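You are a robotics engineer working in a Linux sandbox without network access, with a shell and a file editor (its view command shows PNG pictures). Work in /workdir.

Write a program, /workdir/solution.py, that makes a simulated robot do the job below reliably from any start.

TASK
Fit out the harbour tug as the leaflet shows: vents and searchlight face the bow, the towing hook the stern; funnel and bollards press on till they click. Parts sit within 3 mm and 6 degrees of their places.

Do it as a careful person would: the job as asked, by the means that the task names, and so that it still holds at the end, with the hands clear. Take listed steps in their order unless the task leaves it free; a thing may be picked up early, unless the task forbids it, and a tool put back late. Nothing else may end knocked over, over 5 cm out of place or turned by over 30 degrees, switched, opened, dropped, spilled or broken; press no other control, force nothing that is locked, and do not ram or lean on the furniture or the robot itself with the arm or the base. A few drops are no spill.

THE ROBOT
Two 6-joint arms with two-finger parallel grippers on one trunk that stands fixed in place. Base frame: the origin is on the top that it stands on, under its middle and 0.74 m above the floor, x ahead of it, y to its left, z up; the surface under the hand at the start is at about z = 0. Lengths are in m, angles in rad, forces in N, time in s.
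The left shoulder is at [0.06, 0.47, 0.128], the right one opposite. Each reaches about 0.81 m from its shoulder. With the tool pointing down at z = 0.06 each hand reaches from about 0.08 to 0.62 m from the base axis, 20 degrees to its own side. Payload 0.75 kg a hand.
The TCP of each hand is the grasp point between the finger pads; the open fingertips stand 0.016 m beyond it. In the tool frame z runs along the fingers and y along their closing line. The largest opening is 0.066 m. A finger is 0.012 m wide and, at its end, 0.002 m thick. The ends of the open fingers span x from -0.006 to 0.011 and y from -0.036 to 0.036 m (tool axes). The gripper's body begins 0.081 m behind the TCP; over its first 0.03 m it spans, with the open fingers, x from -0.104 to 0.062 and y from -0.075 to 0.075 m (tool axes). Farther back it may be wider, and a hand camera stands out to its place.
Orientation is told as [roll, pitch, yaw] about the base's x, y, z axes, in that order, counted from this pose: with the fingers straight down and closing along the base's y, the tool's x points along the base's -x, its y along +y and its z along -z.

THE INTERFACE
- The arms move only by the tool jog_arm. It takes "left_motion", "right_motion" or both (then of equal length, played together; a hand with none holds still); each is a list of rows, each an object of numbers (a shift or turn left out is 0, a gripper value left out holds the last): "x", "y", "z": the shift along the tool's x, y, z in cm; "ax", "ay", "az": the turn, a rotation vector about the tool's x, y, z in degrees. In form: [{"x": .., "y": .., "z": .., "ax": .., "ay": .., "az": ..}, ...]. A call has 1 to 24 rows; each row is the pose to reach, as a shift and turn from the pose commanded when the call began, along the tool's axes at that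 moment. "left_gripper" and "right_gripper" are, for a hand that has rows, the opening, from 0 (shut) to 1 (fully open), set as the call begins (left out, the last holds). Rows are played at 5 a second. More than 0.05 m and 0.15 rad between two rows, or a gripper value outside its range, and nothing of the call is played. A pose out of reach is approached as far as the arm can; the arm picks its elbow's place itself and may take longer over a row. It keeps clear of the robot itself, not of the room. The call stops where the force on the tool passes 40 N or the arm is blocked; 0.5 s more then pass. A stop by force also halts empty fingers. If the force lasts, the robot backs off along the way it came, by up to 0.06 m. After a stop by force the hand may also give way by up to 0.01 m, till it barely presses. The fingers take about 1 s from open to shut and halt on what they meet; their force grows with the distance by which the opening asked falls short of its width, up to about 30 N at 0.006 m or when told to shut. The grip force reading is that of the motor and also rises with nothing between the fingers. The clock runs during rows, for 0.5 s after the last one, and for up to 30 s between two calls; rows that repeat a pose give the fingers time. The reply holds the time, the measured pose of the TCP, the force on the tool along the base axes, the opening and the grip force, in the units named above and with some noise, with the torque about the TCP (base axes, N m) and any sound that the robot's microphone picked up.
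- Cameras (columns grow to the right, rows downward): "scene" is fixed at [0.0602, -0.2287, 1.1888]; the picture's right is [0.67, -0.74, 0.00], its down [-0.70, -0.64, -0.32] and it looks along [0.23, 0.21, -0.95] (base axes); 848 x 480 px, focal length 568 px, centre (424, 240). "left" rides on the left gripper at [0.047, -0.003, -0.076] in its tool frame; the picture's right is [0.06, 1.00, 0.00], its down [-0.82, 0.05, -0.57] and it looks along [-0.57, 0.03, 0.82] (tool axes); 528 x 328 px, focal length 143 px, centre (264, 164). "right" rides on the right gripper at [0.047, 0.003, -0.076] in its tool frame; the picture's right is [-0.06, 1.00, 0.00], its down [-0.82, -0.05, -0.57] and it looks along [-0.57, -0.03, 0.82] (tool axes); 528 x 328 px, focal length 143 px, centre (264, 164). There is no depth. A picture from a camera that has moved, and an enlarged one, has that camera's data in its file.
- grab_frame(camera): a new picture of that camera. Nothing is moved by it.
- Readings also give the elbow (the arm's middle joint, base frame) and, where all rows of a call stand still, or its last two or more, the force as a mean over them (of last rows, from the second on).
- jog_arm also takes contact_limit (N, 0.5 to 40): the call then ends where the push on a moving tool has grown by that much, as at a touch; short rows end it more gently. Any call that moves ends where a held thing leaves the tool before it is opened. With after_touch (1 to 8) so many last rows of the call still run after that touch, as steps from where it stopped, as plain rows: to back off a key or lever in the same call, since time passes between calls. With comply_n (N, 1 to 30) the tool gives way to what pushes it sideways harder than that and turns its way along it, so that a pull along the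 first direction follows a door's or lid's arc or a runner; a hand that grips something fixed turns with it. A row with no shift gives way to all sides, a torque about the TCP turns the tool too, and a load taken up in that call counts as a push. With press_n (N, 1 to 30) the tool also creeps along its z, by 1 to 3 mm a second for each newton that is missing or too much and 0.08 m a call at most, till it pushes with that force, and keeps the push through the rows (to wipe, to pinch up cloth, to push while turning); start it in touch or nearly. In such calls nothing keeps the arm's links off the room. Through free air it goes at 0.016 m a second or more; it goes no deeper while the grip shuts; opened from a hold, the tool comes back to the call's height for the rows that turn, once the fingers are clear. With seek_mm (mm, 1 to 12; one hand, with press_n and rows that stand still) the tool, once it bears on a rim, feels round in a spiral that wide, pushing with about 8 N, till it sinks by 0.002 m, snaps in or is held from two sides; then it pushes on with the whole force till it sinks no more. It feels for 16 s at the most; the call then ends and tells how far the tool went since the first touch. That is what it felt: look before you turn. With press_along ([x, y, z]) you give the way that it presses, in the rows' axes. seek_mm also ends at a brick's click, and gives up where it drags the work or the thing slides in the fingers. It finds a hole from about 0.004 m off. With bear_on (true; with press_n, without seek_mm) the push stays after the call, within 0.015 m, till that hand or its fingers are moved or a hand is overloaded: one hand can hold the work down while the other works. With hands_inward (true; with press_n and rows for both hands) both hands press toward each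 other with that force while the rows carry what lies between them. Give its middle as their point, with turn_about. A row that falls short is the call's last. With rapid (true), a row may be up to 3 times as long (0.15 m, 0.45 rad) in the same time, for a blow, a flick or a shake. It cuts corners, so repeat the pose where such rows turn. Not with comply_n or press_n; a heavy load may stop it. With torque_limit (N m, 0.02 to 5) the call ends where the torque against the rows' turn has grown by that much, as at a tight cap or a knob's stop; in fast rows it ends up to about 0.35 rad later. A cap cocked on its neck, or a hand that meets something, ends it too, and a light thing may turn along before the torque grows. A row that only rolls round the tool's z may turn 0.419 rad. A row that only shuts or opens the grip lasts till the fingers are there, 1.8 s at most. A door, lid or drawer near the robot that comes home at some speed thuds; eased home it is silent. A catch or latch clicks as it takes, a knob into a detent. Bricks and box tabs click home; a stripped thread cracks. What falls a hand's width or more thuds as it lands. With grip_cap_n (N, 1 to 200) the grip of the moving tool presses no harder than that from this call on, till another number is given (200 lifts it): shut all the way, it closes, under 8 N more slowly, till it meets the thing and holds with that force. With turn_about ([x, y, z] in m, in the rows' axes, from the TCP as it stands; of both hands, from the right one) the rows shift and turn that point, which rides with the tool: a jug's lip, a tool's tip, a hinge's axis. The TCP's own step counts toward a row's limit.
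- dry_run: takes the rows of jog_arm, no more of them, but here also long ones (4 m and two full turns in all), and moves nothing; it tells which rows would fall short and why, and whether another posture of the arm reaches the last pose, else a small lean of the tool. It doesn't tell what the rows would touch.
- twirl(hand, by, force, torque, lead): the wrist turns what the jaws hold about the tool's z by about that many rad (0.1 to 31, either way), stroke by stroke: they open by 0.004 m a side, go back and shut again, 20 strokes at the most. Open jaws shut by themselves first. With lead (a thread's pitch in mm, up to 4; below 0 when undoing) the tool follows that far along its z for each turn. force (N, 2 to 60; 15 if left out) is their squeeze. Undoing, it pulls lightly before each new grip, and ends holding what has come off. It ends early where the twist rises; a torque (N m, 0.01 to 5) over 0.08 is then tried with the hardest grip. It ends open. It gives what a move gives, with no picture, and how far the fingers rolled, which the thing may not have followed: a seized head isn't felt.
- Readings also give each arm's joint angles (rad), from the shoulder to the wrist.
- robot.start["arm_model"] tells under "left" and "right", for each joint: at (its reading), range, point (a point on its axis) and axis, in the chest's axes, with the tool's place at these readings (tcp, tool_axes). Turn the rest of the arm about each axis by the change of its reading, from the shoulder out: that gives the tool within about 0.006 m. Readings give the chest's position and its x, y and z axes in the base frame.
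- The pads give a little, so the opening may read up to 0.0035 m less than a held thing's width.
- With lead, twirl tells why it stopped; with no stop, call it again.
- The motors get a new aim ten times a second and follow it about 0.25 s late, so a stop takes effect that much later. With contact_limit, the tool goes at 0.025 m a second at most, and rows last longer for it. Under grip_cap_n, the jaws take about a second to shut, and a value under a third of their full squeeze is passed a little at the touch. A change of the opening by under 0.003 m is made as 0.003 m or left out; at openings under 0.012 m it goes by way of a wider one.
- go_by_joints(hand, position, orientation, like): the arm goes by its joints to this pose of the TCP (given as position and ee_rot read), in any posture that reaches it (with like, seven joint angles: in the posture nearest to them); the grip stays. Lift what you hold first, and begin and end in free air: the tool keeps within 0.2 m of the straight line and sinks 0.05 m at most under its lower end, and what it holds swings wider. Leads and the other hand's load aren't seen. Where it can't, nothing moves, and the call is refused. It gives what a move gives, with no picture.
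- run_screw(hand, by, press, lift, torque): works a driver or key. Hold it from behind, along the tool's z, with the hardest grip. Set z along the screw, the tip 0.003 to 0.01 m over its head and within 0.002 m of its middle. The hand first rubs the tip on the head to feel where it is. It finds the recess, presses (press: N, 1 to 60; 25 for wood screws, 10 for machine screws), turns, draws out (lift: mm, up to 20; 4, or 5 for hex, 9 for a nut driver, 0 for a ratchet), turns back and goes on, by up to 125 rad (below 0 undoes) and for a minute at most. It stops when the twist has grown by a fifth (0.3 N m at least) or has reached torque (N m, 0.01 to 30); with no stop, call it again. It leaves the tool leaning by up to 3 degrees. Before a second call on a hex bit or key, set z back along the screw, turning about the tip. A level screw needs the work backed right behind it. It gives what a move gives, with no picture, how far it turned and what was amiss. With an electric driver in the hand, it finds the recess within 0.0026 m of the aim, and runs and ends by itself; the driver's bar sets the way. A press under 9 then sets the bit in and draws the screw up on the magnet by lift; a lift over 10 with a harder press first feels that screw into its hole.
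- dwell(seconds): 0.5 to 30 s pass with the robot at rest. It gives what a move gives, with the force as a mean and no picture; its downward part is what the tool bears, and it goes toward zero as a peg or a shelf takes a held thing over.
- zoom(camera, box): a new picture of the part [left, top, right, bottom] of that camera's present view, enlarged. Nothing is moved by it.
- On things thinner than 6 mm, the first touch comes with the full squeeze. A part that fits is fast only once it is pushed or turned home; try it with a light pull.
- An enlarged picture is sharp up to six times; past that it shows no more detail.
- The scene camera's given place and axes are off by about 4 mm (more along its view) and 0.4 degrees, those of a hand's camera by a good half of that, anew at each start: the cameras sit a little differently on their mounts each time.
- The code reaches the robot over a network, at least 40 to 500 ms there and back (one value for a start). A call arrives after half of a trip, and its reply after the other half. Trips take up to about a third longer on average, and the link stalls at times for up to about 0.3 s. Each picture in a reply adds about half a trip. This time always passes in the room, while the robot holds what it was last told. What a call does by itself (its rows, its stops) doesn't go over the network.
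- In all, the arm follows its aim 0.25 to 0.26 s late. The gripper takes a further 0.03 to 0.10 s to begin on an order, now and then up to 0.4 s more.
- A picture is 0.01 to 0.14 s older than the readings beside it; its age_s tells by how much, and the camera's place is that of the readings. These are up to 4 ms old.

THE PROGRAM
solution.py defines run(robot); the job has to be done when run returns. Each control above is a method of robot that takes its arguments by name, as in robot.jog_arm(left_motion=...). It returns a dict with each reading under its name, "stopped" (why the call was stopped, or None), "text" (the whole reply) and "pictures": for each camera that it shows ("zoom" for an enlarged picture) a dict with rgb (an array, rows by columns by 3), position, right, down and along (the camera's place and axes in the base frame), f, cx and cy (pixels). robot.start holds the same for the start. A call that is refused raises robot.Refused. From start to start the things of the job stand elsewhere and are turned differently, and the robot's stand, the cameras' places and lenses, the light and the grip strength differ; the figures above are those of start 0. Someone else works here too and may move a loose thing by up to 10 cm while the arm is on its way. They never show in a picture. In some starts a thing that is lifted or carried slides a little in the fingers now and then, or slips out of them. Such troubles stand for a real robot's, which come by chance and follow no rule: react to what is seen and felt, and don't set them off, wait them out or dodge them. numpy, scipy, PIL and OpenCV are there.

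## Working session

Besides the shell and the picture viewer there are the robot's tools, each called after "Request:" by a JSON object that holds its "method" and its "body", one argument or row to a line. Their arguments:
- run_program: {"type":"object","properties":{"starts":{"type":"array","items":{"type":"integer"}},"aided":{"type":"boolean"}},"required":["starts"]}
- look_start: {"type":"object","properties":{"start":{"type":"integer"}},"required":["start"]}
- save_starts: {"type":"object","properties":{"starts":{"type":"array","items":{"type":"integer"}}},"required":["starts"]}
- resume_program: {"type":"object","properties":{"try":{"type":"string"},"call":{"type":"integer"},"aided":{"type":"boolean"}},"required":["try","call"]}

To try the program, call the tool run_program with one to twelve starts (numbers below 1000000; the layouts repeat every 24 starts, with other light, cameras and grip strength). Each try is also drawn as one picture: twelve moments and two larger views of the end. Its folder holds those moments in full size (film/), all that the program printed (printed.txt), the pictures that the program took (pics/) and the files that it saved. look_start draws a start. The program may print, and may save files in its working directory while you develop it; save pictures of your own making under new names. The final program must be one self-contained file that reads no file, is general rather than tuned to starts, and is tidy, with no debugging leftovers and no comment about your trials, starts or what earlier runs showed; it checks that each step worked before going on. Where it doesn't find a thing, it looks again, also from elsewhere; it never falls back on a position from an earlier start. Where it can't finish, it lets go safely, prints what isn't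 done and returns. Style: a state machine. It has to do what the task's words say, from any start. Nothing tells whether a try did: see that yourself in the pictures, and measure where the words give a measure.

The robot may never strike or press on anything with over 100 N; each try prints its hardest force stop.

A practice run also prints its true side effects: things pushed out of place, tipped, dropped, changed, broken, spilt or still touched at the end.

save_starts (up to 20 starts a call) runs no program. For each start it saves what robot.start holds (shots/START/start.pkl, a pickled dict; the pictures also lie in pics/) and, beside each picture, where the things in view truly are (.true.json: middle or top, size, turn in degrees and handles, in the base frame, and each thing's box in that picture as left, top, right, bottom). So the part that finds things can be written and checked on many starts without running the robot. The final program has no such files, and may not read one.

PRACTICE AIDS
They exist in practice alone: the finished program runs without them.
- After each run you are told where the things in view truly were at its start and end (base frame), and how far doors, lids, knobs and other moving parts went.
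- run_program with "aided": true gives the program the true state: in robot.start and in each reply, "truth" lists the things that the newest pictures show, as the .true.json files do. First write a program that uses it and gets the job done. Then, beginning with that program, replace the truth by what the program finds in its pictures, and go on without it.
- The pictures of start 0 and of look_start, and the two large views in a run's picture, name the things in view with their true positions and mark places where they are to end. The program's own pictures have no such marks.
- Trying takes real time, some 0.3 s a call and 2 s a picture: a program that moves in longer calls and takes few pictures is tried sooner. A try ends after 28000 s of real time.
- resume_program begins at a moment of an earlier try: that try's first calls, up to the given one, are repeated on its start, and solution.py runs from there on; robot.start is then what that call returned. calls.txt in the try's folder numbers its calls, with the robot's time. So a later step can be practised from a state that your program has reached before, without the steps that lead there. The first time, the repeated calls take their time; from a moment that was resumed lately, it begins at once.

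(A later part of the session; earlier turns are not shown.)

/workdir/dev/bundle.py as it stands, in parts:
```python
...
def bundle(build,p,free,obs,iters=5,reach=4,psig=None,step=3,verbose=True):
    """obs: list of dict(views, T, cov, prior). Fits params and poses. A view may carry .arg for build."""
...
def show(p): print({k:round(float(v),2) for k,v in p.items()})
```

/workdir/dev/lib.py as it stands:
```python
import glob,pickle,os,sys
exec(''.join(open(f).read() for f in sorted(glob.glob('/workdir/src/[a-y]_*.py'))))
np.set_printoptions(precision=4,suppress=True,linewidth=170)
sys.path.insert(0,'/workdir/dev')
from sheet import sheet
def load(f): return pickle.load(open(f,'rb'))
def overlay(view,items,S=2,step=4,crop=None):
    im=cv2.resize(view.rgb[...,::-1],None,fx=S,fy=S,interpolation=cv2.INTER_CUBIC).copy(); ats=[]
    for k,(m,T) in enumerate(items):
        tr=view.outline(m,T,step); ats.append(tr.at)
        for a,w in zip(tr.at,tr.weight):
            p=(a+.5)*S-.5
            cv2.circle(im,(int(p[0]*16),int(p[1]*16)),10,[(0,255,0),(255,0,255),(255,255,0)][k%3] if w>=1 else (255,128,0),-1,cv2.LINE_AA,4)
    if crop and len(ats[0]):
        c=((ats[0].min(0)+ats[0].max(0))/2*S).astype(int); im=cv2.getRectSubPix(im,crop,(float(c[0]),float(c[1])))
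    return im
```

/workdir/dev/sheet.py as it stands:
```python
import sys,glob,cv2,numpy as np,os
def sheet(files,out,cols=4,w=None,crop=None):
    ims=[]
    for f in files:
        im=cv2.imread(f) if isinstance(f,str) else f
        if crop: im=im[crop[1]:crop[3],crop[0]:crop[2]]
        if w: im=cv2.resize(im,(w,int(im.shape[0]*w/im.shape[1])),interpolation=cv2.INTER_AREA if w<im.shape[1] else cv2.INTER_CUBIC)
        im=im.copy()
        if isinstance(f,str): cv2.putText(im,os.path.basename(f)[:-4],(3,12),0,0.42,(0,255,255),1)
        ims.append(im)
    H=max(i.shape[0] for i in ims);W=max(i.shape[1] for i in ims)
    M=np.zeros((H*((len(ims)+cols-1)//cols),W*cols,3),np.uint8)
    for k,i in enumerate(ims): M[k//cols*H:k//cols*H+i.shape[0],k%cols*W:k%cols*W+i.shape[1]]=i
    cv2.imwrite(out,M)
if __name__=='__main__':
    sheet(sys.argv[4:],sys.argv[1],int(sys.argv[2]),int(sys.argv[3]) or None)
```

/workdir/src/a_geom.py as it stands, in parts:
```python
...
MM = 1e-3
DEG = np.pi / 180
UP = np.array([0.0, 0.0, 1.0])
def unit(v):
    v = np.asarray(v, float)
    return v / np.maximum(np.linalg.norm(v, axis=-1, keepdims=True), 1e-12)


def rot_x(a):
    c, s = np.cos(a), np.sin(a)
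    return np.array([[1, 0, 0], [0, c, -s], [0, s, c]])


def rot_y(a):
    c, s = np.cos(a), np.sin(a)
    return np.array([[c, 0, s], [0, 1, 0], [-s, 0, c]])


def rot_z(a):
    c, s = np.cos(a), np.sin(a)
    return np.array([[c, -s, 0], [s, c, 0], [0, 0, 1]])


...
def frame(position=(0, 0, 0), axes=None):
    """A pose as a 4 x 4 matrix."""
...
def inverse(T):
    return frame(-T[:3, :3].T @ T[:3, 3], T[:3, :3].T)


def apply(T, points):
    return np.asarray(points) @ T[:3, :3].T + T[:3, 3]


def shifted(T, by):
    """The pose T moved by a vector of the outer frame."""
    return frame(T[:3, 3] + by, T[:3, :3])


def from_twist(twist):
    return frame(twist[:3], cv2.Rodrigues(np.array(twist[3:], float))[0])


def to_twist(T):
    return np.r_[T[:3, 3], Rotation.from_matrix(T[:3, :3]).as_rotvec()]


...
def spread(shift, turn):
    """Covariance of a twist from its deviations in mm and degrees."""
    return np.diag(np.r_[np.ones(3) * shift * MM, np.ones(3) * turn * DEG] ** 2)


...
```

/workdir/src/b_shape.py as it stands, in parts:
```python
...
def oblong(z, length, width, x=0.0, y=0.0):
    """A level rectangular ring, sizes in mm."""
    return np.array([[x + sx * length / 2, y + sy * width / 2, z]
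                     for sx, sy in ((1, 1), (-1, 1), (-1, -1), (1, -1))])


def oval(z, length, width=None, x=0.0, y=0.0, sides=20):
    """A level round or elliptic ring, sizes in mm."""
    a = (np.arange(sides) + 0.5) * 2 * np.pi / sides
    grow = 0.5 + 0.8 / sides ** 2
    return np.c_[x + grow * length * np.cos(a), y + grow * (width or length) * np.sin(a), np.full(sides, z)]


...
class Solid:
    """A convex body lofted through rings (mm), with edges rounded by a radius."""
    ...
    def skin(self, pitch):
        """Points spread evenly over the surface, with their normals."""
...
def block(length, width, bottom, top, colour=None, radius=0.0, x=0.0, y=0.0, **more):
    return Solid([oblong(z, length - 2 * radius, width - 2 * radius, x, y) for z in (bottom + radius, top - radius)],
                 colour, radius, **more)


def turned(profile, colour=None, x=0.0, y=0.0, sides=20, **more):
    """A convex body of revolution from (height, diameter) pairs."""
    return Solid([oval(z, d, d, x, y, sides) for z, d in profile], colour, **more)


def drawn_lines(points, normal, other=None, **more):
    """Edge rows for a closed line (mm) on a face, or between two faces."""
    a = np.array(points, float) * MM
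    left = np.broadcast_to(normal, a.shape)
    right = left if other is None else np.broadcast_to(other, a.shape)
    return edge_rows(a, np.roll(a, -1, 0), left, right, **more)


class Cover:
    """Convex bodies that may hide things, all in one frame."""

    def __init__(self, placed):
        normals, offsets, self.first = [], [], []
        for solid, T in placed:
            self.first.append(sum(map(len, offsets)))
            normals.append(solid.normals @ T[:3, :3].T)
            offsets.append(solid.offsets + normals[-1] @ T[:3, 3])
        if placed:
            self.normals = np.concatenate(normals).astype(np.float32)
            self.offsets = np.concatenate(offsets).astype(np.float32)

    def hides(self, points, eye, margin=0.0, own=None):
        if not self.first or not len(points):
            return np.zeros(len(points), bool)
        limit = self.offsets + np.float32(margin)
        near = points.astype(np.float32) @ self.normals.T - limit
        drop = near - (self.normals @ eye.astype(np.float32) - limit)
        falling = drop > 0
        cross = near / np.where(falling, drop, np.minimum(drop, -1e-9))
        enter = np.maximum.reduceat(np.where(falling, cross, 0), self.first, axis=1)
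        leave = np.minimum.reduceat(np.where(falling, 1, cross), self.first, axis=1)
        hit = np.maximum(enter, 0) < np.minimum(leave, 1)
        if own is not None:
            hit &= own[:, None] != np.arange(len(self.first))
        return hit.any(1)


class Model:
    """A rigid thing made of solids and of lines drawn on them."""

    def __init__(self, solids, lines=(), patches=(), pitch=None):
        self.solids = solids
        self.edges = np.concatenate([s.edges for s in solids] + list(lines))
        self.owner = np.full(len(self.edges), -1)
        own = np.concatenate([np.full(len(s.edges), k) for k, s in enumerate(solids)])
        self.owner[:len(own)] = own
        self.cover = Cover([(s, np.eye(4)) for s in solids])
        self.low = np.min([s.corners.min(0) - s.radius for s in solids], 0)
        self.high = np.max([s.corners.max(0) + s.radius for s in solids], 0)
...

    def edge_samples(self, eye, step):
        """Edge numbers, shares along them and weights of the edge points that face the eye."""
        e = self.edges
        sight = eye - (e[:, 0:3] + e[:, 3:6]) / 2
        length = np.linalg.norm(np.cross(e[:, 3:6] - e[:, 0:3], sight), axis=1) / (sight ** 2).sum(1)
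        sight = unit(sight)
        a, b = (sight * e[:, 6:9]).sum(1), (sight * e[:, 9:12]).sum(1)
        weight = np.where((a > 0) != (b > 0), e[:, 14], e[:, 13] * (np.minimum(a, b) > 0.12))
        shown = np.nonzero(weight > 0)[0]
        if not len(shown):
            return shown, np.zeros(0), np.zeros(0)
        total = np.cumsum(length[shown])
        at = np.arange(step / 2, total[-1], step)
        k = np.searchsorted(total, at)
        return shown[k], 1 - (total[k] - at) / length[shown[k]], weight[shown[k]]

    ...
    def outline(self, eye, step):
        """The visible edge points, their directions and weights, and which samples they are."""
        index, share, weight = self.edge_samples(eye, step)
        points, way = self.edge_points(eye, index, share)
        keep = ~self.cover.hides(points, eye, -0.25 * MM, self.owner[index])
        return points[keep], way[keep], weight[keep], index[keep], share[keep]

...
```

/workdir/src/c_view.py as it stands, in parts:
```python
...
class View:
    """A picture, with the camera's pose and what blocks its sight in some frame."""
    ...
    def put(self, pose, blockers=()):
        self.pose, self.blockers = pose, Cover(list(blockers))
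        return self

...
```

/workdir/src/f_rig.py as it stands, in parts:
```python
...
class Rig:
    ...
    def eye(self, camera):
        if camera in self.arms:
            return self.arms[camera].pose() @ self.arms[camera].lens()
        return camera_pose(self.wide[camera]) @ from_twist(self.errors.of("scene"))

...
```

View /workdir/t1.png

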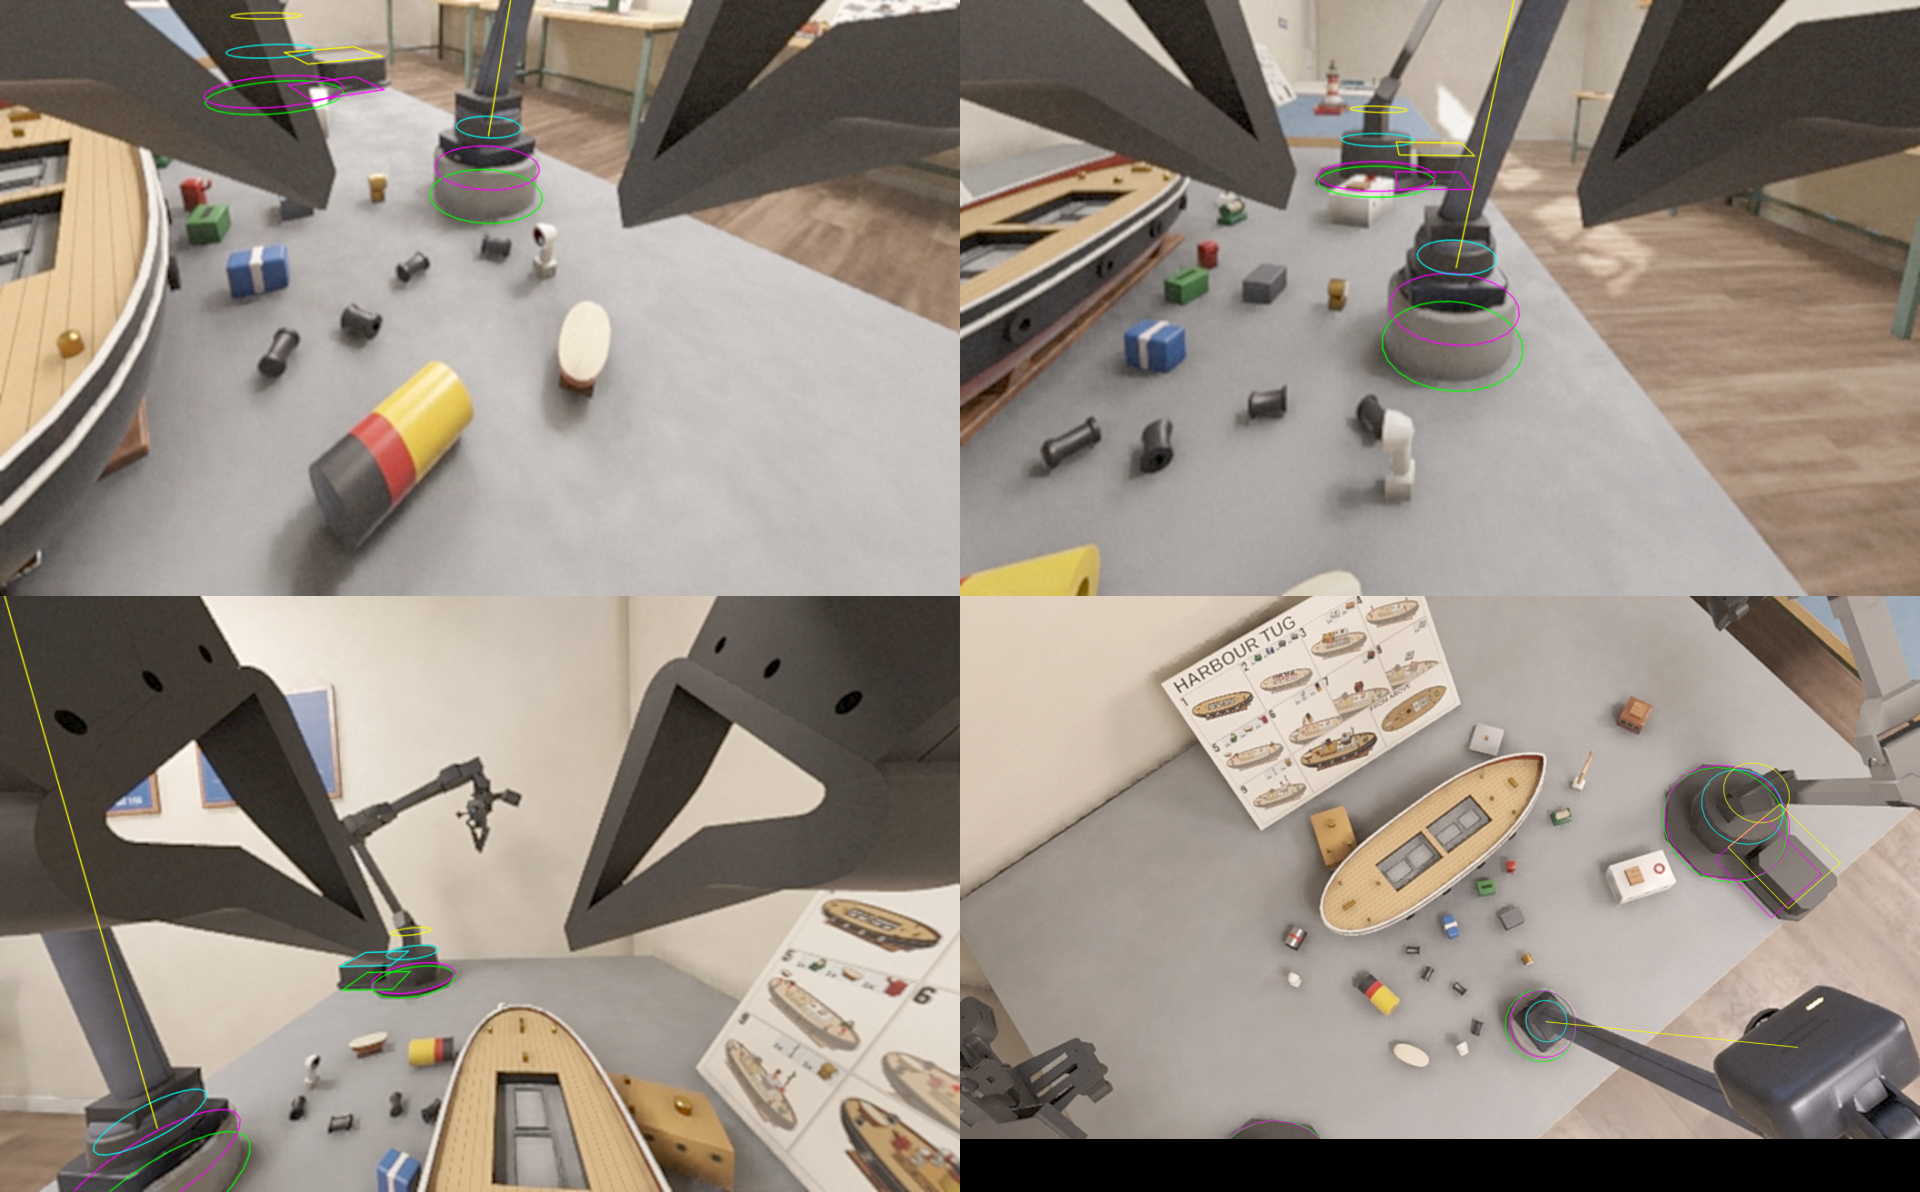

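```bash
cd /workdir
ls runs/010_start1/d | tr '\n' ' '; cat > dev/f1.py <<'E'
from lib import *
from bundle import bundle, show
F0=dict(zt=15.5,xa=-2.4,xb=8,e0=0.,t0=1.,xc=-14.,xd=14.8,e1=2.9,t1=13.6)
def fing(p,w):
    S=[]
    for s in (1,-1):
        y=w*500
        r0=[[p['xb'],s*(y+p['e0']),p['zt']],[p['xb'],s*(y+p['e0']+p['t0']),p['zt']],[p['xa'],s*(y+p['e0']+p['t0']),p['zt']],[p['xa'],s*(y+p['e0']),p['zt']]]
        r1=[[p['xd'],s*(y+p['e1']),-20.5],[p['xd'],s*(y+p['e1']+p['t1']),-20.5],[p['xc'],s*(y+p['e1']+p['t1']),-20.5],[p['xc'],s*(y+p['e1']),-20.5]]
        S.append(Solid([r0,r1],'black',crease=.3))
    m=Model(S); m.edges[(m.edges[:,2]<0)&(m.edges[:,5]<0),13:15]=0
    return m
obs=[]
for st in (1,5,6,8):
  for h in ('left','right'):
    vs=[]
    for f in sorted(glob.glob(f'runs/010_start{st}/d/fing_{h}*.pkl')):
        d=load(f); v=View(d,inverse(d['tool'])@d['est']); v.arg=d['read'][h+'_grip_width']; vs.append(v)
    obs.append(dict(views=vs,T=np.eye(4),prior=np.eye(4),cov=spread(1,.1)))
p=F0
for reach in (16,10,5,3): p,sd=bundle(fing,p,list(F0),obs,3,reach)
show(p); show(sd)
for o in obs: print((to_twist(o['T'])*1000).round(1),[round(v.arg*1000,1) for v in o['views']])
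sheet([overlay(v,[(fing(p,v.arg),o['T'])],1) for o in obs[:3] for v in o['views']],'t1.png',4,480)
E
python3 dev/f1.py
```

```text
fing_left0.pkl fing_left18.pkl fing_left40.pkl fing_left66.pkl fing_right0.pkl fing_right18.pkl fing_right40.pkl fing_right66.pkl left00.pkl left01.pkl left02.pkl left03.pkl left04.pkl left05.pkl left06.pkl left06z.pkl left07.pkl left07z.pkl left08.pkl left08z.pkl left09.pkl left09z.pkl left10.pkl left10z.pkl left11.pkl left11z.pkl left12.pkl left12z.pkl left13.pkl left13z.pkl left14.pkl left14z.pkl left15.pkl left15z.pkl left16.pkl left16z.pkl left17.pkl left17z.pkl left18.pkl left18z.pkl left19.pkl left19z.pkl left20.pkl left20z.pkl left21.pkl left21z.pkl left22.pkl left22z.pkl left23.pkl left23z.pkl right00.pkl right01.pkl right02.pkl right03.pkl right04.pkl right05.pkl right06.pkl right06z.pkl right07.pkl right07z.pkl right08.pkl right08z.pkl right09.pkl right09z.pkl right10.pkl right10z.pkl right11.pkl right11z.pkl right12.pkl right12z.pkl right13.pkl right13z.pkl right14.pkl right14z.pkl right15.pkl right15z.pkl right16.pkl right16z.pkl right17.pkl right17z.pkl right18.pkl right18z.pkl right19.pkl right19z.pkl right20.pkl right20z.pkl right21.pkl right21z.pkl right22.pkl right22z.pkl right23.pkl right23z.pkl scene.pkl scene_hull.pkl tile00.pkl tile01.pkl tile02.pkl tile10.pkl tile11.pkl tile12.pkl 2 sup [0. 0.] rms 2.015 step 0.39
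2 sup [0. 0.] rms 0.88 step 0.38
2 sup [0. 0.] rms 0.729 step 0.12
2 sup [0. 0.] rms 0.589 step 0.35
{'zt': 15.07, 'xa': -2.26, 'xb': 7.91, 'e0': -0.07, 't0': 0.74, 'xc': -15.02, 'xd': 14.97, 'e1': 3.47, 't1': 13.21}
{'zt': 0.39, 'xa': 0.36, 'xb': 0.35, 'e0': 0.04, 't0': 0.19, 'xc': 0.4, 'xd': 0.36, 'e1': 0.07, 't1': 0.21}
[-2.8 -2.6  1.8  0.7  0.7  0.4] [0.0, 18.0, 40.0, 66.1]
[ 2.7 -3.4 -0.4  0.6 -0.6 -0.5] [0.0, 18.0, 40.0, 66.1]
[-1.6  0.6 -1.4 -1.8  0.5  3.2] [0.0, 18.0, 40.0, 66.0]
[ 3.7 -0.  -2.5 -0.2 -0.1 -0.3] [0.0, 18.0, 40.0, 66.0]
[-0.8  0.5  2.2 -1.2 -0.5  3. ] [0.0, 18.0, 40.0, 66.0]
[ 0.2 -0.6 -1.7  0.1 -0.3  0.8] [0.0, 18.0, 40.0, 66.0]
[-2.6 -1.2  0.6 -2.3 -0.1  3.7] [0.0, 17.9, 40.0, 66.1]
[ 1.1 -2.1  1.5 -0.6  0.8  0.8] [0.0, 17.9, 40.0, 66.1]
```

View /workdir/t1.png

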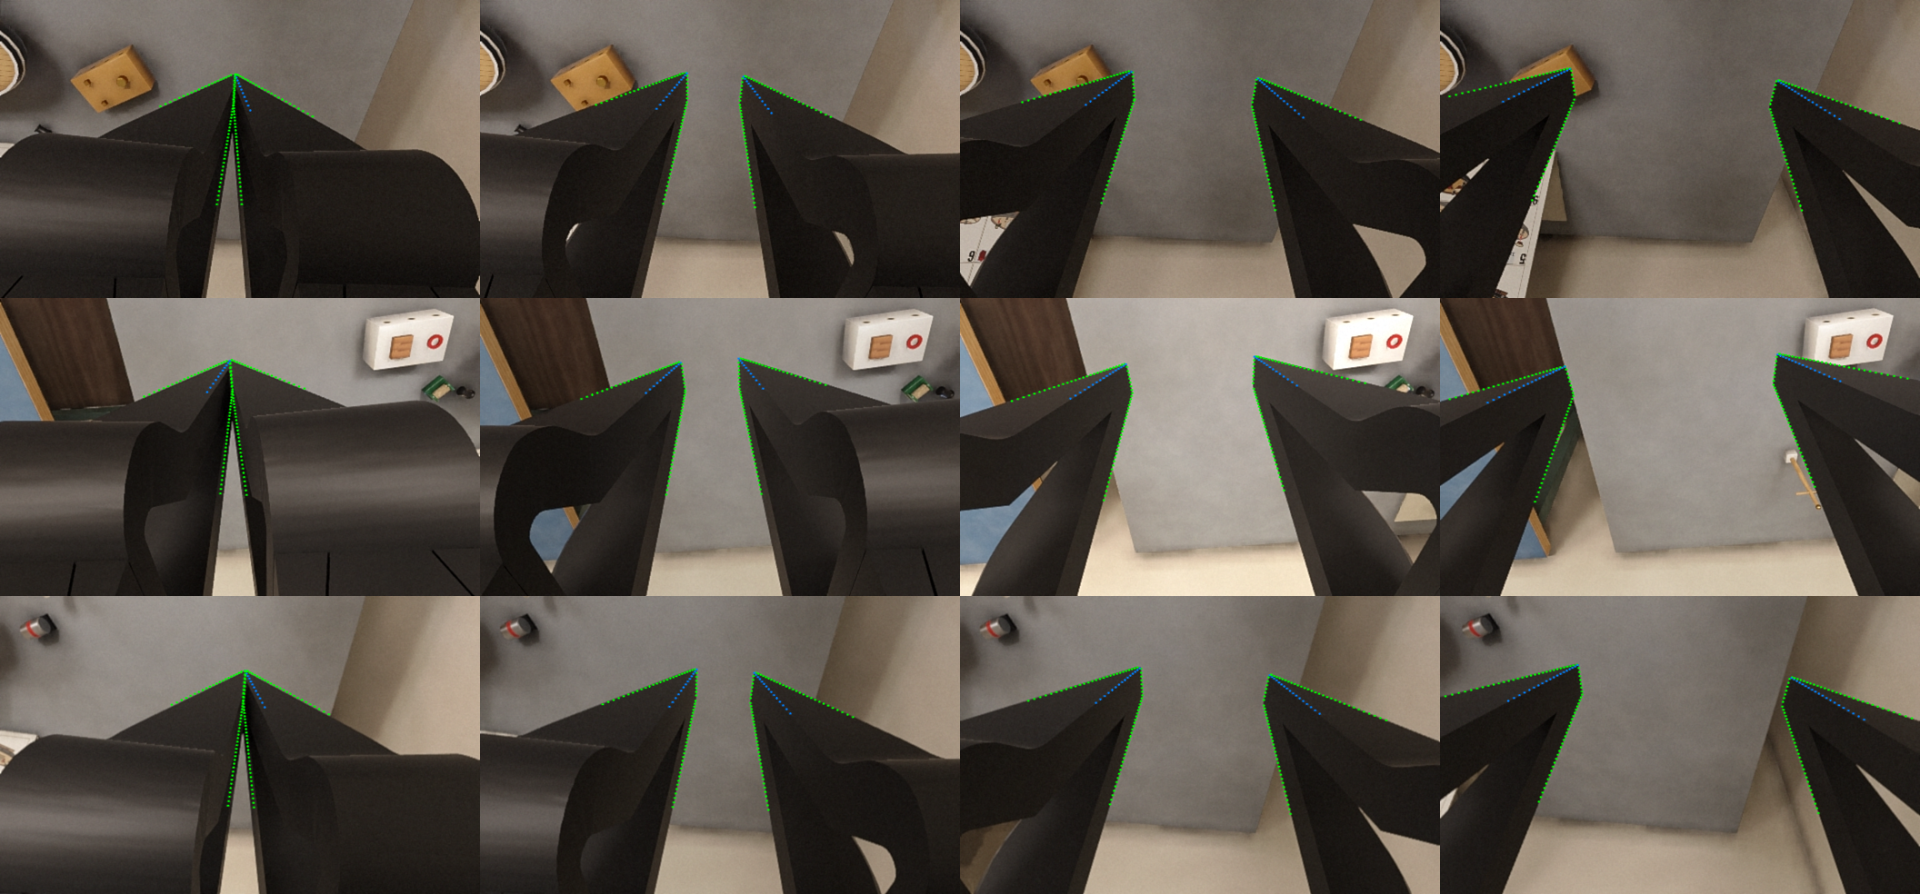

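```bash
cd /workdir; cat >> dev/f1.py <<'E'
k=0
for st in (1,5,6,8):
  for h in ('left','right'):
    o=obs[k]; k+=1; m=inverse(o['T'])@o['views'][0].pose
    out=[]
    for n in ('03','23'):
        d=load(f'runs/010_start{st}/d/{h}{n}.pkl'); out.append(((inverse(d['tool'])@d['est'])[:3,3]-m[:3,3])*1000)
    print(st,h,np.round(out,1).tolist())
E
python3 dev/f1.py | tail -8
```

```text
1 left [[0.9, 0.2, 2.6], [0.8, -0.1, 2.0]]
1 right [[1.2, 0.3, 2.6], [0.4, 0.3, 1.1]]
5 left [[0.5, 0.1, 0.6], [0.9, 0.1, 1.0]]
5 right [[1.1, 0.2, -0.2], [0.5, 0.0, 1.0]]
6 left [[0.4, 0.0, 2.7], [0.6, -0.1, 1.5]]
6 right [[0.3, -0.2, 0.1], [0.4, -0.2, 1.2]]
8 left [[0.5, -0.4, 1.6], [0.4, -0.0, 1.7]]
8 right [[0.9, -0.5, 2.2], [0.7, 0.0, 1.2]]
```

```bash
cd /workdir; cat dev/p1.py; ls runs/005_start11/d | tr '\n' ' '; python3 - <<'E'
import pickle,json
P=pickle.load(open('dev/pp.pkl','rb'))
for k,v in P.items(): print(k,{a:round(float(b),1) for a,b in (v.items() if isinstance(v,dict) else v[0].items())})
import glob
f=glob.glob('shots/5/pics/*scene*.true.json')[0]; print(open(f).read()[:700])
E
```

```text
from partsp import *
from hullp import hview
import json
ims=[]; out={}
for name,(b,p,free) in PP.items():
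    obs=[]; m=b(p)
    for f in sorted(glob.glob('runs/005_start11/d/'+name.replace(' ','_')+'[0-9]*.pkl')):
        v=hview(f); i=int(''.join(c for c in v.name.split('_')[-2] if c.isdigit())); o=json.load(open('shots/11/pics/000_scene.true.json'))['things'][i]
        if v.name in('tug_searchlight10_2','deckhouse7_0','cowl_vent5_2','lifeboat14_0'): continue
        Ts=[true_pose(o,m,k) for k in ((0,.5,1,1.5) if name=='funnel' else (0,))]
        r=find(m,v,Ts); obs.append(dict(views=[v],T=r.pose,prior=r.prior,cov=r.cv,min=.25))
    if not obs: continue
    for reach in (8,5,3): p,sd=bundle(b,p,free,obs,3,reach,verbose=reach==3)
    print(name); show(p); out[name]=p
    ims+=[overlay(o['views'][0],[(b(p),o['T'])],2 if b(p).size.max()<.06 else 1,crop=(330,330)) for o in obs]
sheet(ims[:25],'t1.png',5); sheet(ims[25:],'t2.png',5); pickle.dump(out,open('dev/pp.pkl','wb'))
anchor_winch12_0.pkl anchor_winch12_0.png anchor_winch12_1.pkl anchor_winch12_1.png anchor_winch12_2.pkl anchor_winch12_2.png ballast_weight0_0.pkl ballast_weight0_0.png ballast_weight0_1.pkl ballast_weight0_1.png ballast_weight0_2.pkl ballast_weight0_2.png battery_pack2_0.pkl battery_pack2_0.png battery_pack2_1.pkl battery_pack2_1.png battery_pack2_2.pkl battery_pack2_2.png cowl_vent5_0.pkl cowl_vent5_0.png cowl_vent5_1.pkl cowl_vent5_1.png cowl_vent5_2.pkl cowl_vent5_2.png cowl_vent6_0.pkl cowl_vent6_0.png cowl_vent6_1.pkl cowl_vent6_1.png cowl_vent6_2.pkl cowl_vent6_2.png deckhouse7_0.pkl deckhouse7_0.png deckhouse7_1.pkl deckhouse7_1.png deckhouse7_2.pkl deckhouse7_2.png drive_motor1_0.pkl drive_motor1_0.png drive_motor1_1.pkl drive_motor1_1.png drive_motor1_2.pkl drive_motor1_2.png engine_casing4_0.pkl engine_casing4_0.png engine_casing4_1.pkl engine_casing4_1.png engine_casing4_2.pkl engine_casing4_2.png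 funnel15_0.pkl funnel15_0.png funnel15_1.pkl funnel15_1.png funnel15_2.pkl funnel15_2.png lifeboat14_0.pkl lifeboat14_0.png mast11_0.pkl mast11_0.png mast11_1.pkl mast11_1.png mast11_2.pkl mast11_2.png radio_receiver3_0.pkl radio_receiver3_0.png radio_receiver3_1.pkl radio_receiver3_1.png radio_receiver3_2.pkl radio_receiver3_2.png scene.pkl scene.png towing_post13_0.pkl towing_post13_0.png towing_post13_1.pkl towing_post13_1.png towing_post13_2.pkl towing_post13_2.png tug_searchlight10_0.pkl tug_searchlight10_0.png tug_searchlight10_1.pkl tug_searchlight10_1.png tug_searchlight10_2.pkl tug_searchlight10_2.png wheelhouse8_0.pkl wheelhouse8_0.png wheelhouse8_1.pkl wheelhouse8_1.png wheelhouse8_2.pkl wheelhouse8_2.png wheelhouse_roof9_0.pkl wheelhouse_roof9_0.png wheelhouse_roof9_1.pkl wheelhouse_roof9_1.png wheelhouse_roof9_2.pkl wheelhouse_roof9_2.png ballast weight {'l': 34.0, 'w': 25.4, 'h': 22.5, 'r': 0.5}
battery pack {'l': 35.0, 'w': 18.9, 'h': 25.0, 'r': 1.6, 's': 5.9}
radio receiver {'l': 28.0, 'w': 21.9, 'h': 21.3, 'r': 2.0, 'a': 17.9, 'b': 6.1}
drive motor {'l': 35.0, 'w': 23.6, 'h': 1.9, 'd': 20.3, 'cl': 28.5, 'z': 14.9, 'b': 5.9, 'sl': 22.9, 'sw': 13.1}
engine casing {'l': 92.0, 'w': 57.7, 'h': 35.6, 'r': 1.2, 'fx': 20.1, 'fd': 13.9, 'fh': 9.9, 'vx': -23.8, 'vy': 18.0, 'vs': 6.2, 'vh': 8.2, 'pz': 24.2, 'pd': 7.2, 'px': 23.0}
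deckhouse {'l': 92.0, 'w': 58.3, 'h': 41.5, 'r': 1.3, 'sx': 14.3, 'sl': 20.6, 'sw': 27.9, 'sh': 8.4, 'rx': -28.0, 'rd': 18.7, 'ri': 9.7, 'rh': 3.1, 'pz': 29.7, 'pd': 7.9, 'px': 30.5}
wheelhouse {'l': 44.0, 'w': 46.0, 'h': 34.5, 'r': 1.7, 'sl': 24.0, 'sw': 28.1, 'sh': 5.0, 'z0': 15.2, 'z1': 27.5, 'a': 36.1, 'b': 38.7}
wheelhouse roof {'l': 50.1, 'w': 54.0, 'h': 9.1, 'r': 1.3, 's': 5.8, 'sh': 9.5}
tug searchlight {'b': 12.7, 'h': 11.5, 'd': 15.0, 'l': 15.0, 'z': 17.5, 'e': 13.0}
mast {'b': 18.1, 'h': 15.5, 'd0': 7.5, 'd1': 5.5, 'yz': 101.8, 'yl': 44.0, 'yd': 3.1, 'bd': 7.6, 'top': 130.6}
anchor winch {'l': 21.9, 'w': 32.0, 'h': 9.7, 'r': 0.6, 'z': 18.7, 'fd': 18.3, 'fo': 13.9, 'fi': 10.7, 'dd': 12.0}
towing post {'b': 14.0, 'h': 26.7, 'r': 2.0, 'z': 20.3, 'd': 4.0, 'a': 6.8, 'x2': -14.4, 'z2': 28.0}
funnel {'d': 32.0, 'a': 34.0, 'b': 46.0, 'h': 61.8, 'hd': 14.5}
cowl vent {'b': 13.0, 'h': 11.7, 'n': 9.0, 'z': 33.8, 'd0': 9.3, 'd1': 16.7, 'd2': 15.4, 'x0': -4.2, 'x1': 8.0, 't': -2.9, 'di': 16.7}
{"time_s": 0.0, "things": [{"name": "ballast weight", "centre": [0.157, -0.073, 0.011], "size": [0.034, 0.026, 0.022], "yaw": -103.0, "tilt": 0, "foot_top_z": [0.0, 0.022], "box": [476, 274, 499, 296]}, {"name": "drive motor", "centre": [0.35, 0.221, 0.014], "size": [0.035, 0.022, 0.028], "yaw": 114.0, "tilt": 0, "foot_top_z": [0.0, 0.028], "box": [287, 292, 307, 314]}, {"name": "battery pack", "centre": [0.208, 0.014, 0.013], "size": [0.035, 0.019, 0.026], "yaw": -19.0, "tilt": 0, "foot_top_z": [0.0, 0.026], "box": [426, 281, 441, 304]}, {"name": "radio receiver", "centre": [0.223, -0.073, 0.011], "size": [0.028, 0.022, 0.021], "yaw": 62.0, "tilt": 0, "foot_top_z": [0.0, 0.021], "box": [456
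```

```bash
cd /workdir; python3 - <<'E'
import re
s=open('src/b_shape.py').read()
a=s.index('class Cover:'); b=s.index('    def edge_samples')
new='''class Cover:
    """Convex bodies in one frame, which may hide things or stand in the way."""

    def __init__(self, placed):
        self.planes, low, high = [], [], []
        for solid, T in placed:
            normals, corners = solid.normals @ T[:3, :3].T, apply(T, solid.corners)
            self.planes.append(np.c_[normals, solid.offsets + normals @ T[:3, 3]].astype(np.float32))
            low.append(corners.min(0) - solid.radius)
            high.append(corners.max(0) + solid.radius)
        self.low, self.high = np.reshape(low, (-1, 3)), np.reshape(high, (-1, 3))

    def hides(self, points, eye, margin=0.0, own=None):
        """Which of the points the eye can't see; own numbers the body that each point lies on."""
        hidden = np.zeros(len(points), bool)
        centres, radii = (self.low + self.high) / 2 - eye, np.linalg.norm(self.high - self.low, axis=1) / 2 + margin
        length = np.linalg.norm(points - eye, axis=1)[:, None]
        ahead = (points - eye) / length @ centres.T
        along = np.clip(ahead, 0, length)
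        passed = (centres ** 2).sum(1) - 2 * along * ahead + along ** 2 < radii ** 2
        if own is not None:
            passed &= own[:, None] != np.arange(len(radii))
        for k in np.nonzero(passed.any(0))[0]:
            rays = np.nonzero(passed[:, k] & ~hidden)[0]
            normals, limit = self.planes[k][:, :3], self.planes[k][:, 3:] + np.float32(margin)
            near = normals @ points[rays].T.astype(np.float32) - limit
            drop = near - (normals @ eye[:, None].astype(np.float32) - limit)
            falling = drop > 0
            cross = near / np.where(falling, drop, np.minimum(drop, -1e-9))
            enter, leave = np.where(falling, cross, 0).max(0, initial=0), np.where(falling, 1, cross).min(0, initial=1)
            hidden[rays] = enter < leave
        return hidden

    def distance(self, points, most):
        """At least how far each point is from the bodies, told up to most."""
        distance = np.full(len(points), most, np.float32)
        points = np.ascontiguousarray(points.T, np.float32)
        for k in np.nonzero(((self.low - most < points.max(1)) & (self.high + most > points.min(1))).all(1))[0]:
            boxed = np.maximum(self.low[k, :, None] - points, points - self.high[k, :, None]).max(0)
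            near = np.nonzero(boxed < distance)[0]
            planed = (self.planes[k][:, :3] @ points[:, near] - self.planes[k][:, 3:]).max(0)
            distance[near] = np.minimum(distance[near], np.maximum(planed, boxed[near]))
        return distance


class Model:
    """A rigid thing made of solids, of lines drawn on them, and of bulk whose edges aren't looked for."""

    def __init__(self, solids, lines=(), bulk=()):
        self.solids = list(solids) + list(bulk)
        self.edges = np.concatenate([s.edges for s in solids] + list(lines))
        self.owner = np.full(len(self.edges), -1)
        own = [k for k, s in enumerate(solids) for _ in s.edges]
        self.owner[:len(own)] = own
        self.cover = Cover(self.placed(np.eye(4)))
        self.low, self.high = self.cover.low.min(0), self.cover.high.max(0)
        self.centre, self.size = (self.low + self.high) / 2, self.high - self.low
        self.box = np.array([[x, y, z] for x in (0, 1) for y in (0, 1) for z in (0, 1)]) * self.size + self.low
        skins = [s.skin(max(np.sort(self.size)[1] / 12, 1.8 * MM)) for s in self.solids]
        points, normals = (np.concatenate(part) for part in zip(*skins))
        outer = self.cover.distance(points + 0.3 * MM * normals, MM) > 0
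        self.points, self.normals = points[outer], normals[outer]
        self.bearer = np.concatenate([np.full(len(p), k) for k, (p, _) in enumerate(skins)])[outer]
        self.colours = np.array([s.colour or "" for s in self.solids])[self.bearer]

    def placed(self, T):
        return [(solid, T) for solid in self.solids]

'''
s=s[:a]+new+s[b:]
open('src/b_shape.py','w').write(s)
E
cat > src/d_things.py <<'E'

# ---------------------------------------------------------------- the kit and its surroundings (sizes in mm)

DECK, BAY_FLOOR = 78.0, 64.0


def along_x(z, x=0.0):
    return frame([x * MM, 0, z * MM], rot_y(np.pi / 2))


def along_y(z):
    return frame([0, 0, z * MM], rot_x(-np.pi / 2))


def stud(length, width, bottom, height=8.0, x=0.0, y=0.0, colour="brass"):
    rings = [oblong(bottom + z, length - less, width - less, x, y)
             for z, less in ((0, 0), (height - 1.2, 0), (height, 2.4))]
    return Solid(rings, colour, crease=0.3)


def pin(diameter, bottom, height, x, y=0.0):
    profile = [(bottom, diameter), (bottom + height - 1.2, diameter), (bottom + height, diameter - 2.4)]
    return turned(profile, "brass", x, y, sides=12, crease=0.3)


def portholes(width, places, z, diameter):
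    ring = oval(0, diameter, sides=12)
    return [drawn_lines(np.c_[ring[:, 0] + x, np.full(12, side * width / 2), ring[:, 1] + z], [0, side, 0], crease=0.7)
            for side in (1, -1) for x in places]


def prism(outline, bottom, top):
    return Solid([np.c_[outline, np.broadcast_to(z, len(outline))] for z in (bottom, top)])


def hull_model():
    """The hull on its stand: x runs to the bow, from between the hatches; z runs up from the table."""
    stations = np.arange(23)
    x = 8 - 220 * np.cos(np.pi * stations / 22)
    y = [0, 12.84, 24.88, 36, 45.79, 54, 60.41, 64.97, 67.89, 69.41, 69.9, 69.9, 69.69, 68.09, 64.74, 59.3, 51.99,
         43.14, 33.12, 23.07, 13.26, 5.18, 0]
    z = DECK + np.interp(stations, [0, 12, 13, 14, 15, 16, 17, 18, 19, 22],
                         [6.94, 7.38, 8.15, 9.52, 11.2, 13.17, 15.29, 17.62, 19.12, 22.03])
    half = np.c_[x, y, z]
    outer = np.r_[half, half[-2:0:-1] * [1, -1, 1]]
    faces, corners = (unit(np.cross(UP, np.roll(outer, -1, 0) - np.roll(outer, k, 0))) for k in (0, 1))
    inner = outer - 3.15 * corners
    lines = [drawn_lines(inner, UP, tone=(0, 0, 1)), drawn_lines(outer, UP, faces, crease=0, tone=[-0.33] * 3)]
    lines += [drawn_lines(oblong(DECK, 93, 59, side * 50.5), UP, tone=(-1, 0, 0.6)) for side in (1, -1)]
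    fittings = [pin(6, DECK, 8, x, side * y) for x, y in ((-157, 37), (130, 40)) for side in (1, -1)]
    fittings += [stud(length, width, DECK, 8, x)
                 for x, length, width in ((-167, 22, 6), (-111, 6, 6), (118, 6, 6), (163, 8, 18))]
    plan = outer[:, :2]
    rail = [prism(np.r_[plan[[k - 1, k]], inner[[k, k - 1], :2]], DECK, outer[[k - 1, k, k, k - 1], 2])
            for k in range(len(outer))]
    deck = [prism(plan[part] * 1.01, BAY_FLOOR, DECK)
            for part in (np.r_[37:44, 0:8], np.r_[14:31]) if False]
    deck = [Solid([np.c_[np.clip(plan[::2], low, high), np.full(22, z)] for z in (BAY_FLOOR, DECK)])
            for low, high in () ]
    deck = [prism(clipped(plan + 2 * corners[:, :2], low, high), BAY_FLOOR, DECK) for low, high in (
        ((-300, -99), (-97, 99)), ((97, -99), (300, 99)), ((-97, 29.5), (97, 99)), ((-97, -99), (97, -29.5)),
        ((-4, -30), (4, 30)))]
    body = Solid([np.c_[plan[::2] * scale, np.full(22, z)] for z, scale in (
        (12, (0.72, 0.45)), (25, (0.85, 0.73)), (45, (0.96, 0.97)), (BAY_FLOOR, (1.0, 1.05)))])
    return Model(fittings, lines, rail + deck + [body, block(296, 96, 0, 8, x=4), block(350, 30, 0, 20, x=4)])


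def clipped(outline, low, high):
    """The part of a convex outline that lies within a box."""
    box = np.float32([low, (high[0], low[1]), high, (low[0], high[1])])
    return cv2.intersectConvexConvex(np.float32(outline), box)[1][:, 0].astype(float)


def leaflet_model():
    """The leaflet on its prop, from the middle of its lower edge; x runs away from the reader."""
    lean = frame(axes=rot_y(-60 * DEG))
    return Model([block(297, 420, -1.5, 0, "paper", x=148.5, place=lean)], bulk=[block(190, 420, 0, 3, x=98)])


def ballast_weight(length=34, width=26, height=22, rounding=0.6):
    return Model([block(length, width, 0, height, "lead", rounding)])


def battery_pack(length=35, width=18.6, height=25.4, rounding=1.6, strap=6):
    return Model([block(length, width, 0, height, "blue", rounding),
                  block(strap, width + 0.6, 0.5, height + 0.4, "white", 0.8)])


def radio_receiver(length=28, width=22, height=20.8, rounding=2, label=18, label_width=6):
    return Model([block(length, width, 0, height, "green", rounding),
                  block(label, label_width, height - 1, height + 0.4, "black")])


def drive_motor(length=35, width=22, plate=4, diameter=21, drum=29, axle=17.5, band=6, saddle=23, saddle_width=13):
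    ends = [(-drum / 2, diameter - 2), (1 - drum / 2, diameter), (drum / 2 - 1, diameter), (drum / 2, diameter - 2)]
    return Model([block(length, width, 0, plate, "black", 0.6), block(saddle, saddle_width, plate, 10, "black", crease=0),
                  turned(ends, "steel", place=along_x(axle), crease=0.3),
                  turned([(-band / 2, diameter + 0.3), (band / 2, diameter + 0.3)], "red", place=along_x(axle))])


def engine_casing(length=92, width=58, height=36, rounding=1.2, funnel=20, vent=-24, vent_side=18, port=24, pitch=23):
    return Model([block(length, width, 0, height, "ochre", rounding), pin(14, height, 10, funnel)]
                 + [stud(6, 6, height, 8, vent, side * vent_side) for side in (1, -1)],
                 portholes(width, np.arange(-1.5, 2) * pitch, port, 7.2))


def deckhouse(length=92, width=58, height=42, rounding=1.3, tenon=16, tenon_length=24, tenon_width=28, buoy=-28,
              outside=18.7, inside=9.7, port=30, pitch=30.5):
    return Model([block(length, width, 0, height, "white", rounding),
                  stud(tenon_length, tenon_width, height, 8, tenon, colour="wood"),
                  turned([(height, outside), (height + 3, outside)], None, buoy)],
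                 portholes(width, np.arange(-1, 2) * pitch, port, 7.8) + [drawn_lines(oval(height + 3, inside, x=buoy), UP)])


def wheelhouse(length=44, width=46, height=34, rounding=1.5, tenon_length=24, tenon_width=28, sill=15.2, lintel=27.5,
               post=3.8):
    panes = [drawn_lines([rot_z(k * np.pi / 2) @ [across / 2, side * (along / 2 - post), z]
                          for side, z in ((1, sill), (1, lintel), (-1, lintel), (-1, sill))],
                         rot_z(k * np.pi / 2)[:, 0], crease=0.5)
             for k, (across, along) in enumerate([(length, width), (width, length)] * 2)]
    return Model([block(length, width, 0, height, "brown", rounding),
                  stud(tenon_length, tenon_width, height, 5, colour="wood")], panes)


def wheelhouse_roof(length=50, width=54, height=11, rounding=1.5):
    return Model([block(length, width, 0, height, "pale", rounding), stud(6, 6, height)])


def searchlight(foot=12.7, height=12, diameter=15, drum=14.5, axle=19.3, lens=13):
    ends = [(-drum / 2, diameter - 2), (1 - drum / 2, diameter), (drum / 2 - 1, diameter), (drum / 2, diameter - 2)]
    return Model([block(foot, foot, 0, height, "brass", 0.6), turned(ends, "brass", place=along_x(axle), crease=0.3),
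                  turned([(drum / 2 - 1, lens), (drum / 2 + 0.5, lens)], "white", place=along_x(axle))])


def mast(foot=18, height=15.5, thick=7.5, thin=5.5, yard=102, yard_length=44, spar=3.1, ball=7.6, top=131):
    round_off = [(top + ball / 2 * (np.sin(a) - 1), ball * np.cos(a)) for a in np.linspace(-1.3, 1.3, 5)]
    return Model([block(foot, foot, 0, height, "white", 1),
                  turned([(height, thick), (top - 0.8 * ball, thin)], "pine", sides=12, crease=0),
                  turned([(-yard_length / 2, spar), (yard_length / 2, spar)], "pine", place=along_y(yard), sides=12, crease=0),
                  turned(round_off, "brass", sides=12, crease=0)])


def anchor_winch(length=22, width=32, height=11, rounding=0.8, axle=19.6, cheek=18.3, outer=13.9, inner=10.7, drum=12):
    return Model([block(length, width, 0, height, "fir", rounding),
                  turned([(-inner, drum), (inner, drum)], "rope", place=along_y(axle))]
                 + [turned([(side * inner, cheek), (side * outer, cheek)], "fir", place=along_y(axle), crease=0.3)
                    for side in (1, -1)])


def towing_post(side=14, height=27, rounding=1.5, arm=20.3, thick=4, elbow=-13, tip=-14.4, tip_height=27):
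    rise = frame([elbow * MM, 0, arm * MM], rot_y(np.arctan2(tip - elbow, tip_height - arm)))
    return Model([block(side, side, 0, height, "red", rounding),
                  turned([(elbow - 1, thick), (-side / 2, thick)], "red", place=along_x(arm), sides=10, crease=0),
                  turned([(0, thick), (np.hypot(tip - elbow, tip_height - arm), thick)], "red", place=rise, sides=10, crease=0)])


def lifeboat(length=56, width=25, chock=34, chock_width=15, keel=12, keel_length=40, keel_width=16, bilge=17,
             bilge_length=52, bilge_width=22.5, sheer=22.5, edge=24, top=26, top_length=39, top_width=15):
    def lofted(*rings):
        return [oval(*ring, sides=28) for ring in rings]
    return Model([block(chock, chock_width, 0, keel, "brown", 0.8),
                  Solid(lofted((keel, keel_length, keel_width), (bilge, bilge_length, bilge_width), (sheer, length, width)),
                        "rust", crease=0),
                  Solid(lofted((sheer, length, width), (edge, length, width), (top, top_length, top_width)), "cream", crease=0)])


def funnel(diameter=32, band=34, band_top=46, height=62, bore=14.8):
    bands = ((0, band, "yellow"), (band, band_top, "red"), (band_top, height, "black"))
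    return Model([turned([(low, diameter), (high, diameter)], colour, sides=28) for low, high, colour in bands],
                 [drawn_lines(oval(0, bore), -UP, crease=0.5)])


def cowl_vent(foot=13, height=12, neck=9, axle=34, back=-4.2, front=8, narrow=9.3, belly=15.4, mouth=16.7, throat=14):
    cowl = [(back, narrow), ((back + front) / 2, belly), (front, mouth)]
    return Model([block(foot, foot, 0, height, "white", 1), turned([(height, neck), (axle, neck)], "white", sides=14, crease=0),
                  turned(cowl, "white", place=along_x(axle), crease=0),
                  turned([(front - 0.5, throat), (front + 0.1, throat)], "maroon", place=along_x(axle))])


def bollard(diameter=15, flange=3, shaft=11.5, neck=16, brim=18.5, brim_top=20.5, height=22, cap=15, crown=10, bore=7):
    return Model([turned([(0, diameter), (flange, diameter)], "black", sides=16, crease=0.3),
                  turned([(flange, shaft), (neck, shaft)], "black", sides=16, crease=0),
                  turned([(neck, shaft), (brim, cap), (brim_top, cap), (height, crown)], "black", sides=16, crease=0)],
                 [drawn_lines(oval(0, bore), -UP, crease=0.5)])


def finger_solids(opening):
    """The fingers in the tool frame: blade, shank and carriage of each."""
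    sections = ((16.3, -1.7, 8.5, 0, 0.8), (-19.2, -14.4, 15.6, 3.5, 13.2), (-45, -23, 26, 5, 24), (-81, -26, 29, 2, 41))
    solids = []
    for side in (1, -1):
        rings = [oblong(z, front - back, thick, (front + back) / 2, side * (opening / MM / 2 + inset + thick / 2))
                 for z, back, front, inset, thick in sections]
        solids += [Solid(rings[k:k + 2], crease=0.3) for k in range(3)]
    return solids


def finger_model(opening):
    solids = finger_solids(opening)
    model = Model(solids[::3], bulk=solids[1:3] + solids[4:])
    model.edges[(model.edges[:, 2] < 0) & (model.edges[:, 5] < 0), 13:15] = 0
    return model


def standing_things():
    """The camera's pole and the arms' feet, in the base frame."""
    pole = frame([0, 0, 0.09], rot_y(-17 * DEG))
    solids = [turned([(0, 104), (45, 104)], sides=12), turned([(45, 100), (100, 84)], sides=8),
              turned([(0, 52), (700, 52)], sides=8, place=pole)]
    for y in (470, -470):
        solids += [turned([(0, 212), (12, 212)], x=60, y=y, sides=12), turned([(12, 136), (85, 136)], x=60, y=y, sides=12),
                   block(150, 124, 0, 65, x=-50, y=y)]
    return [(solid, np.eye(4)) for solid in solids]


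HULL, LEAFLET = hull_model(), leaflet_model()
E
python3 - <<'E'
s=open('/workdir/src/d_things.py').read()
a=s.index("    deck = [prism(plan[part]"); b=s.index("    deck = [prism(clipped")
open('/workdir/src/d_things.py','w').write(s[:a]+s[b:])
E
cat > dev/v4.py <<'E'
from lib import *
import time
ims=[]
for f in ('011_start5/d/side0','010_start1/d/left10','010_start1/d/fing_left0','010_start1/d/fing_left40'):
    d=load(f'runs/{f}.pkl'); w=d['read'][d['cam']+'_grip_width']; v=View(d,d['est'])
    T=d['tool']
    if 'fing' in f: T=T@from_twist([-.0034,-.0026,.0005,0,0,0])
    M=Model(finger_solids(w)); H=d.get('hull',d.get('fit'))
    ims.append(overlay(v.put(v.pose),[(M,T)],2,3))
    if H is not None:
        v.put(v.pose,M.placed(T)); t=time.time(); tr=v.outline(HULL,H,4); print(time.time()-t,len(tr.at)); ims[-1]=np.maximum(ims[-1],overlay(v,[(M,shifted(T,UP*9)),(HULL,H)],2,3))
sheet(ims,'t1.png',2,900)
E
python3 dev/v4.py
```

```text
0.0024476051330566406 134
0.004676342010498047 466
```

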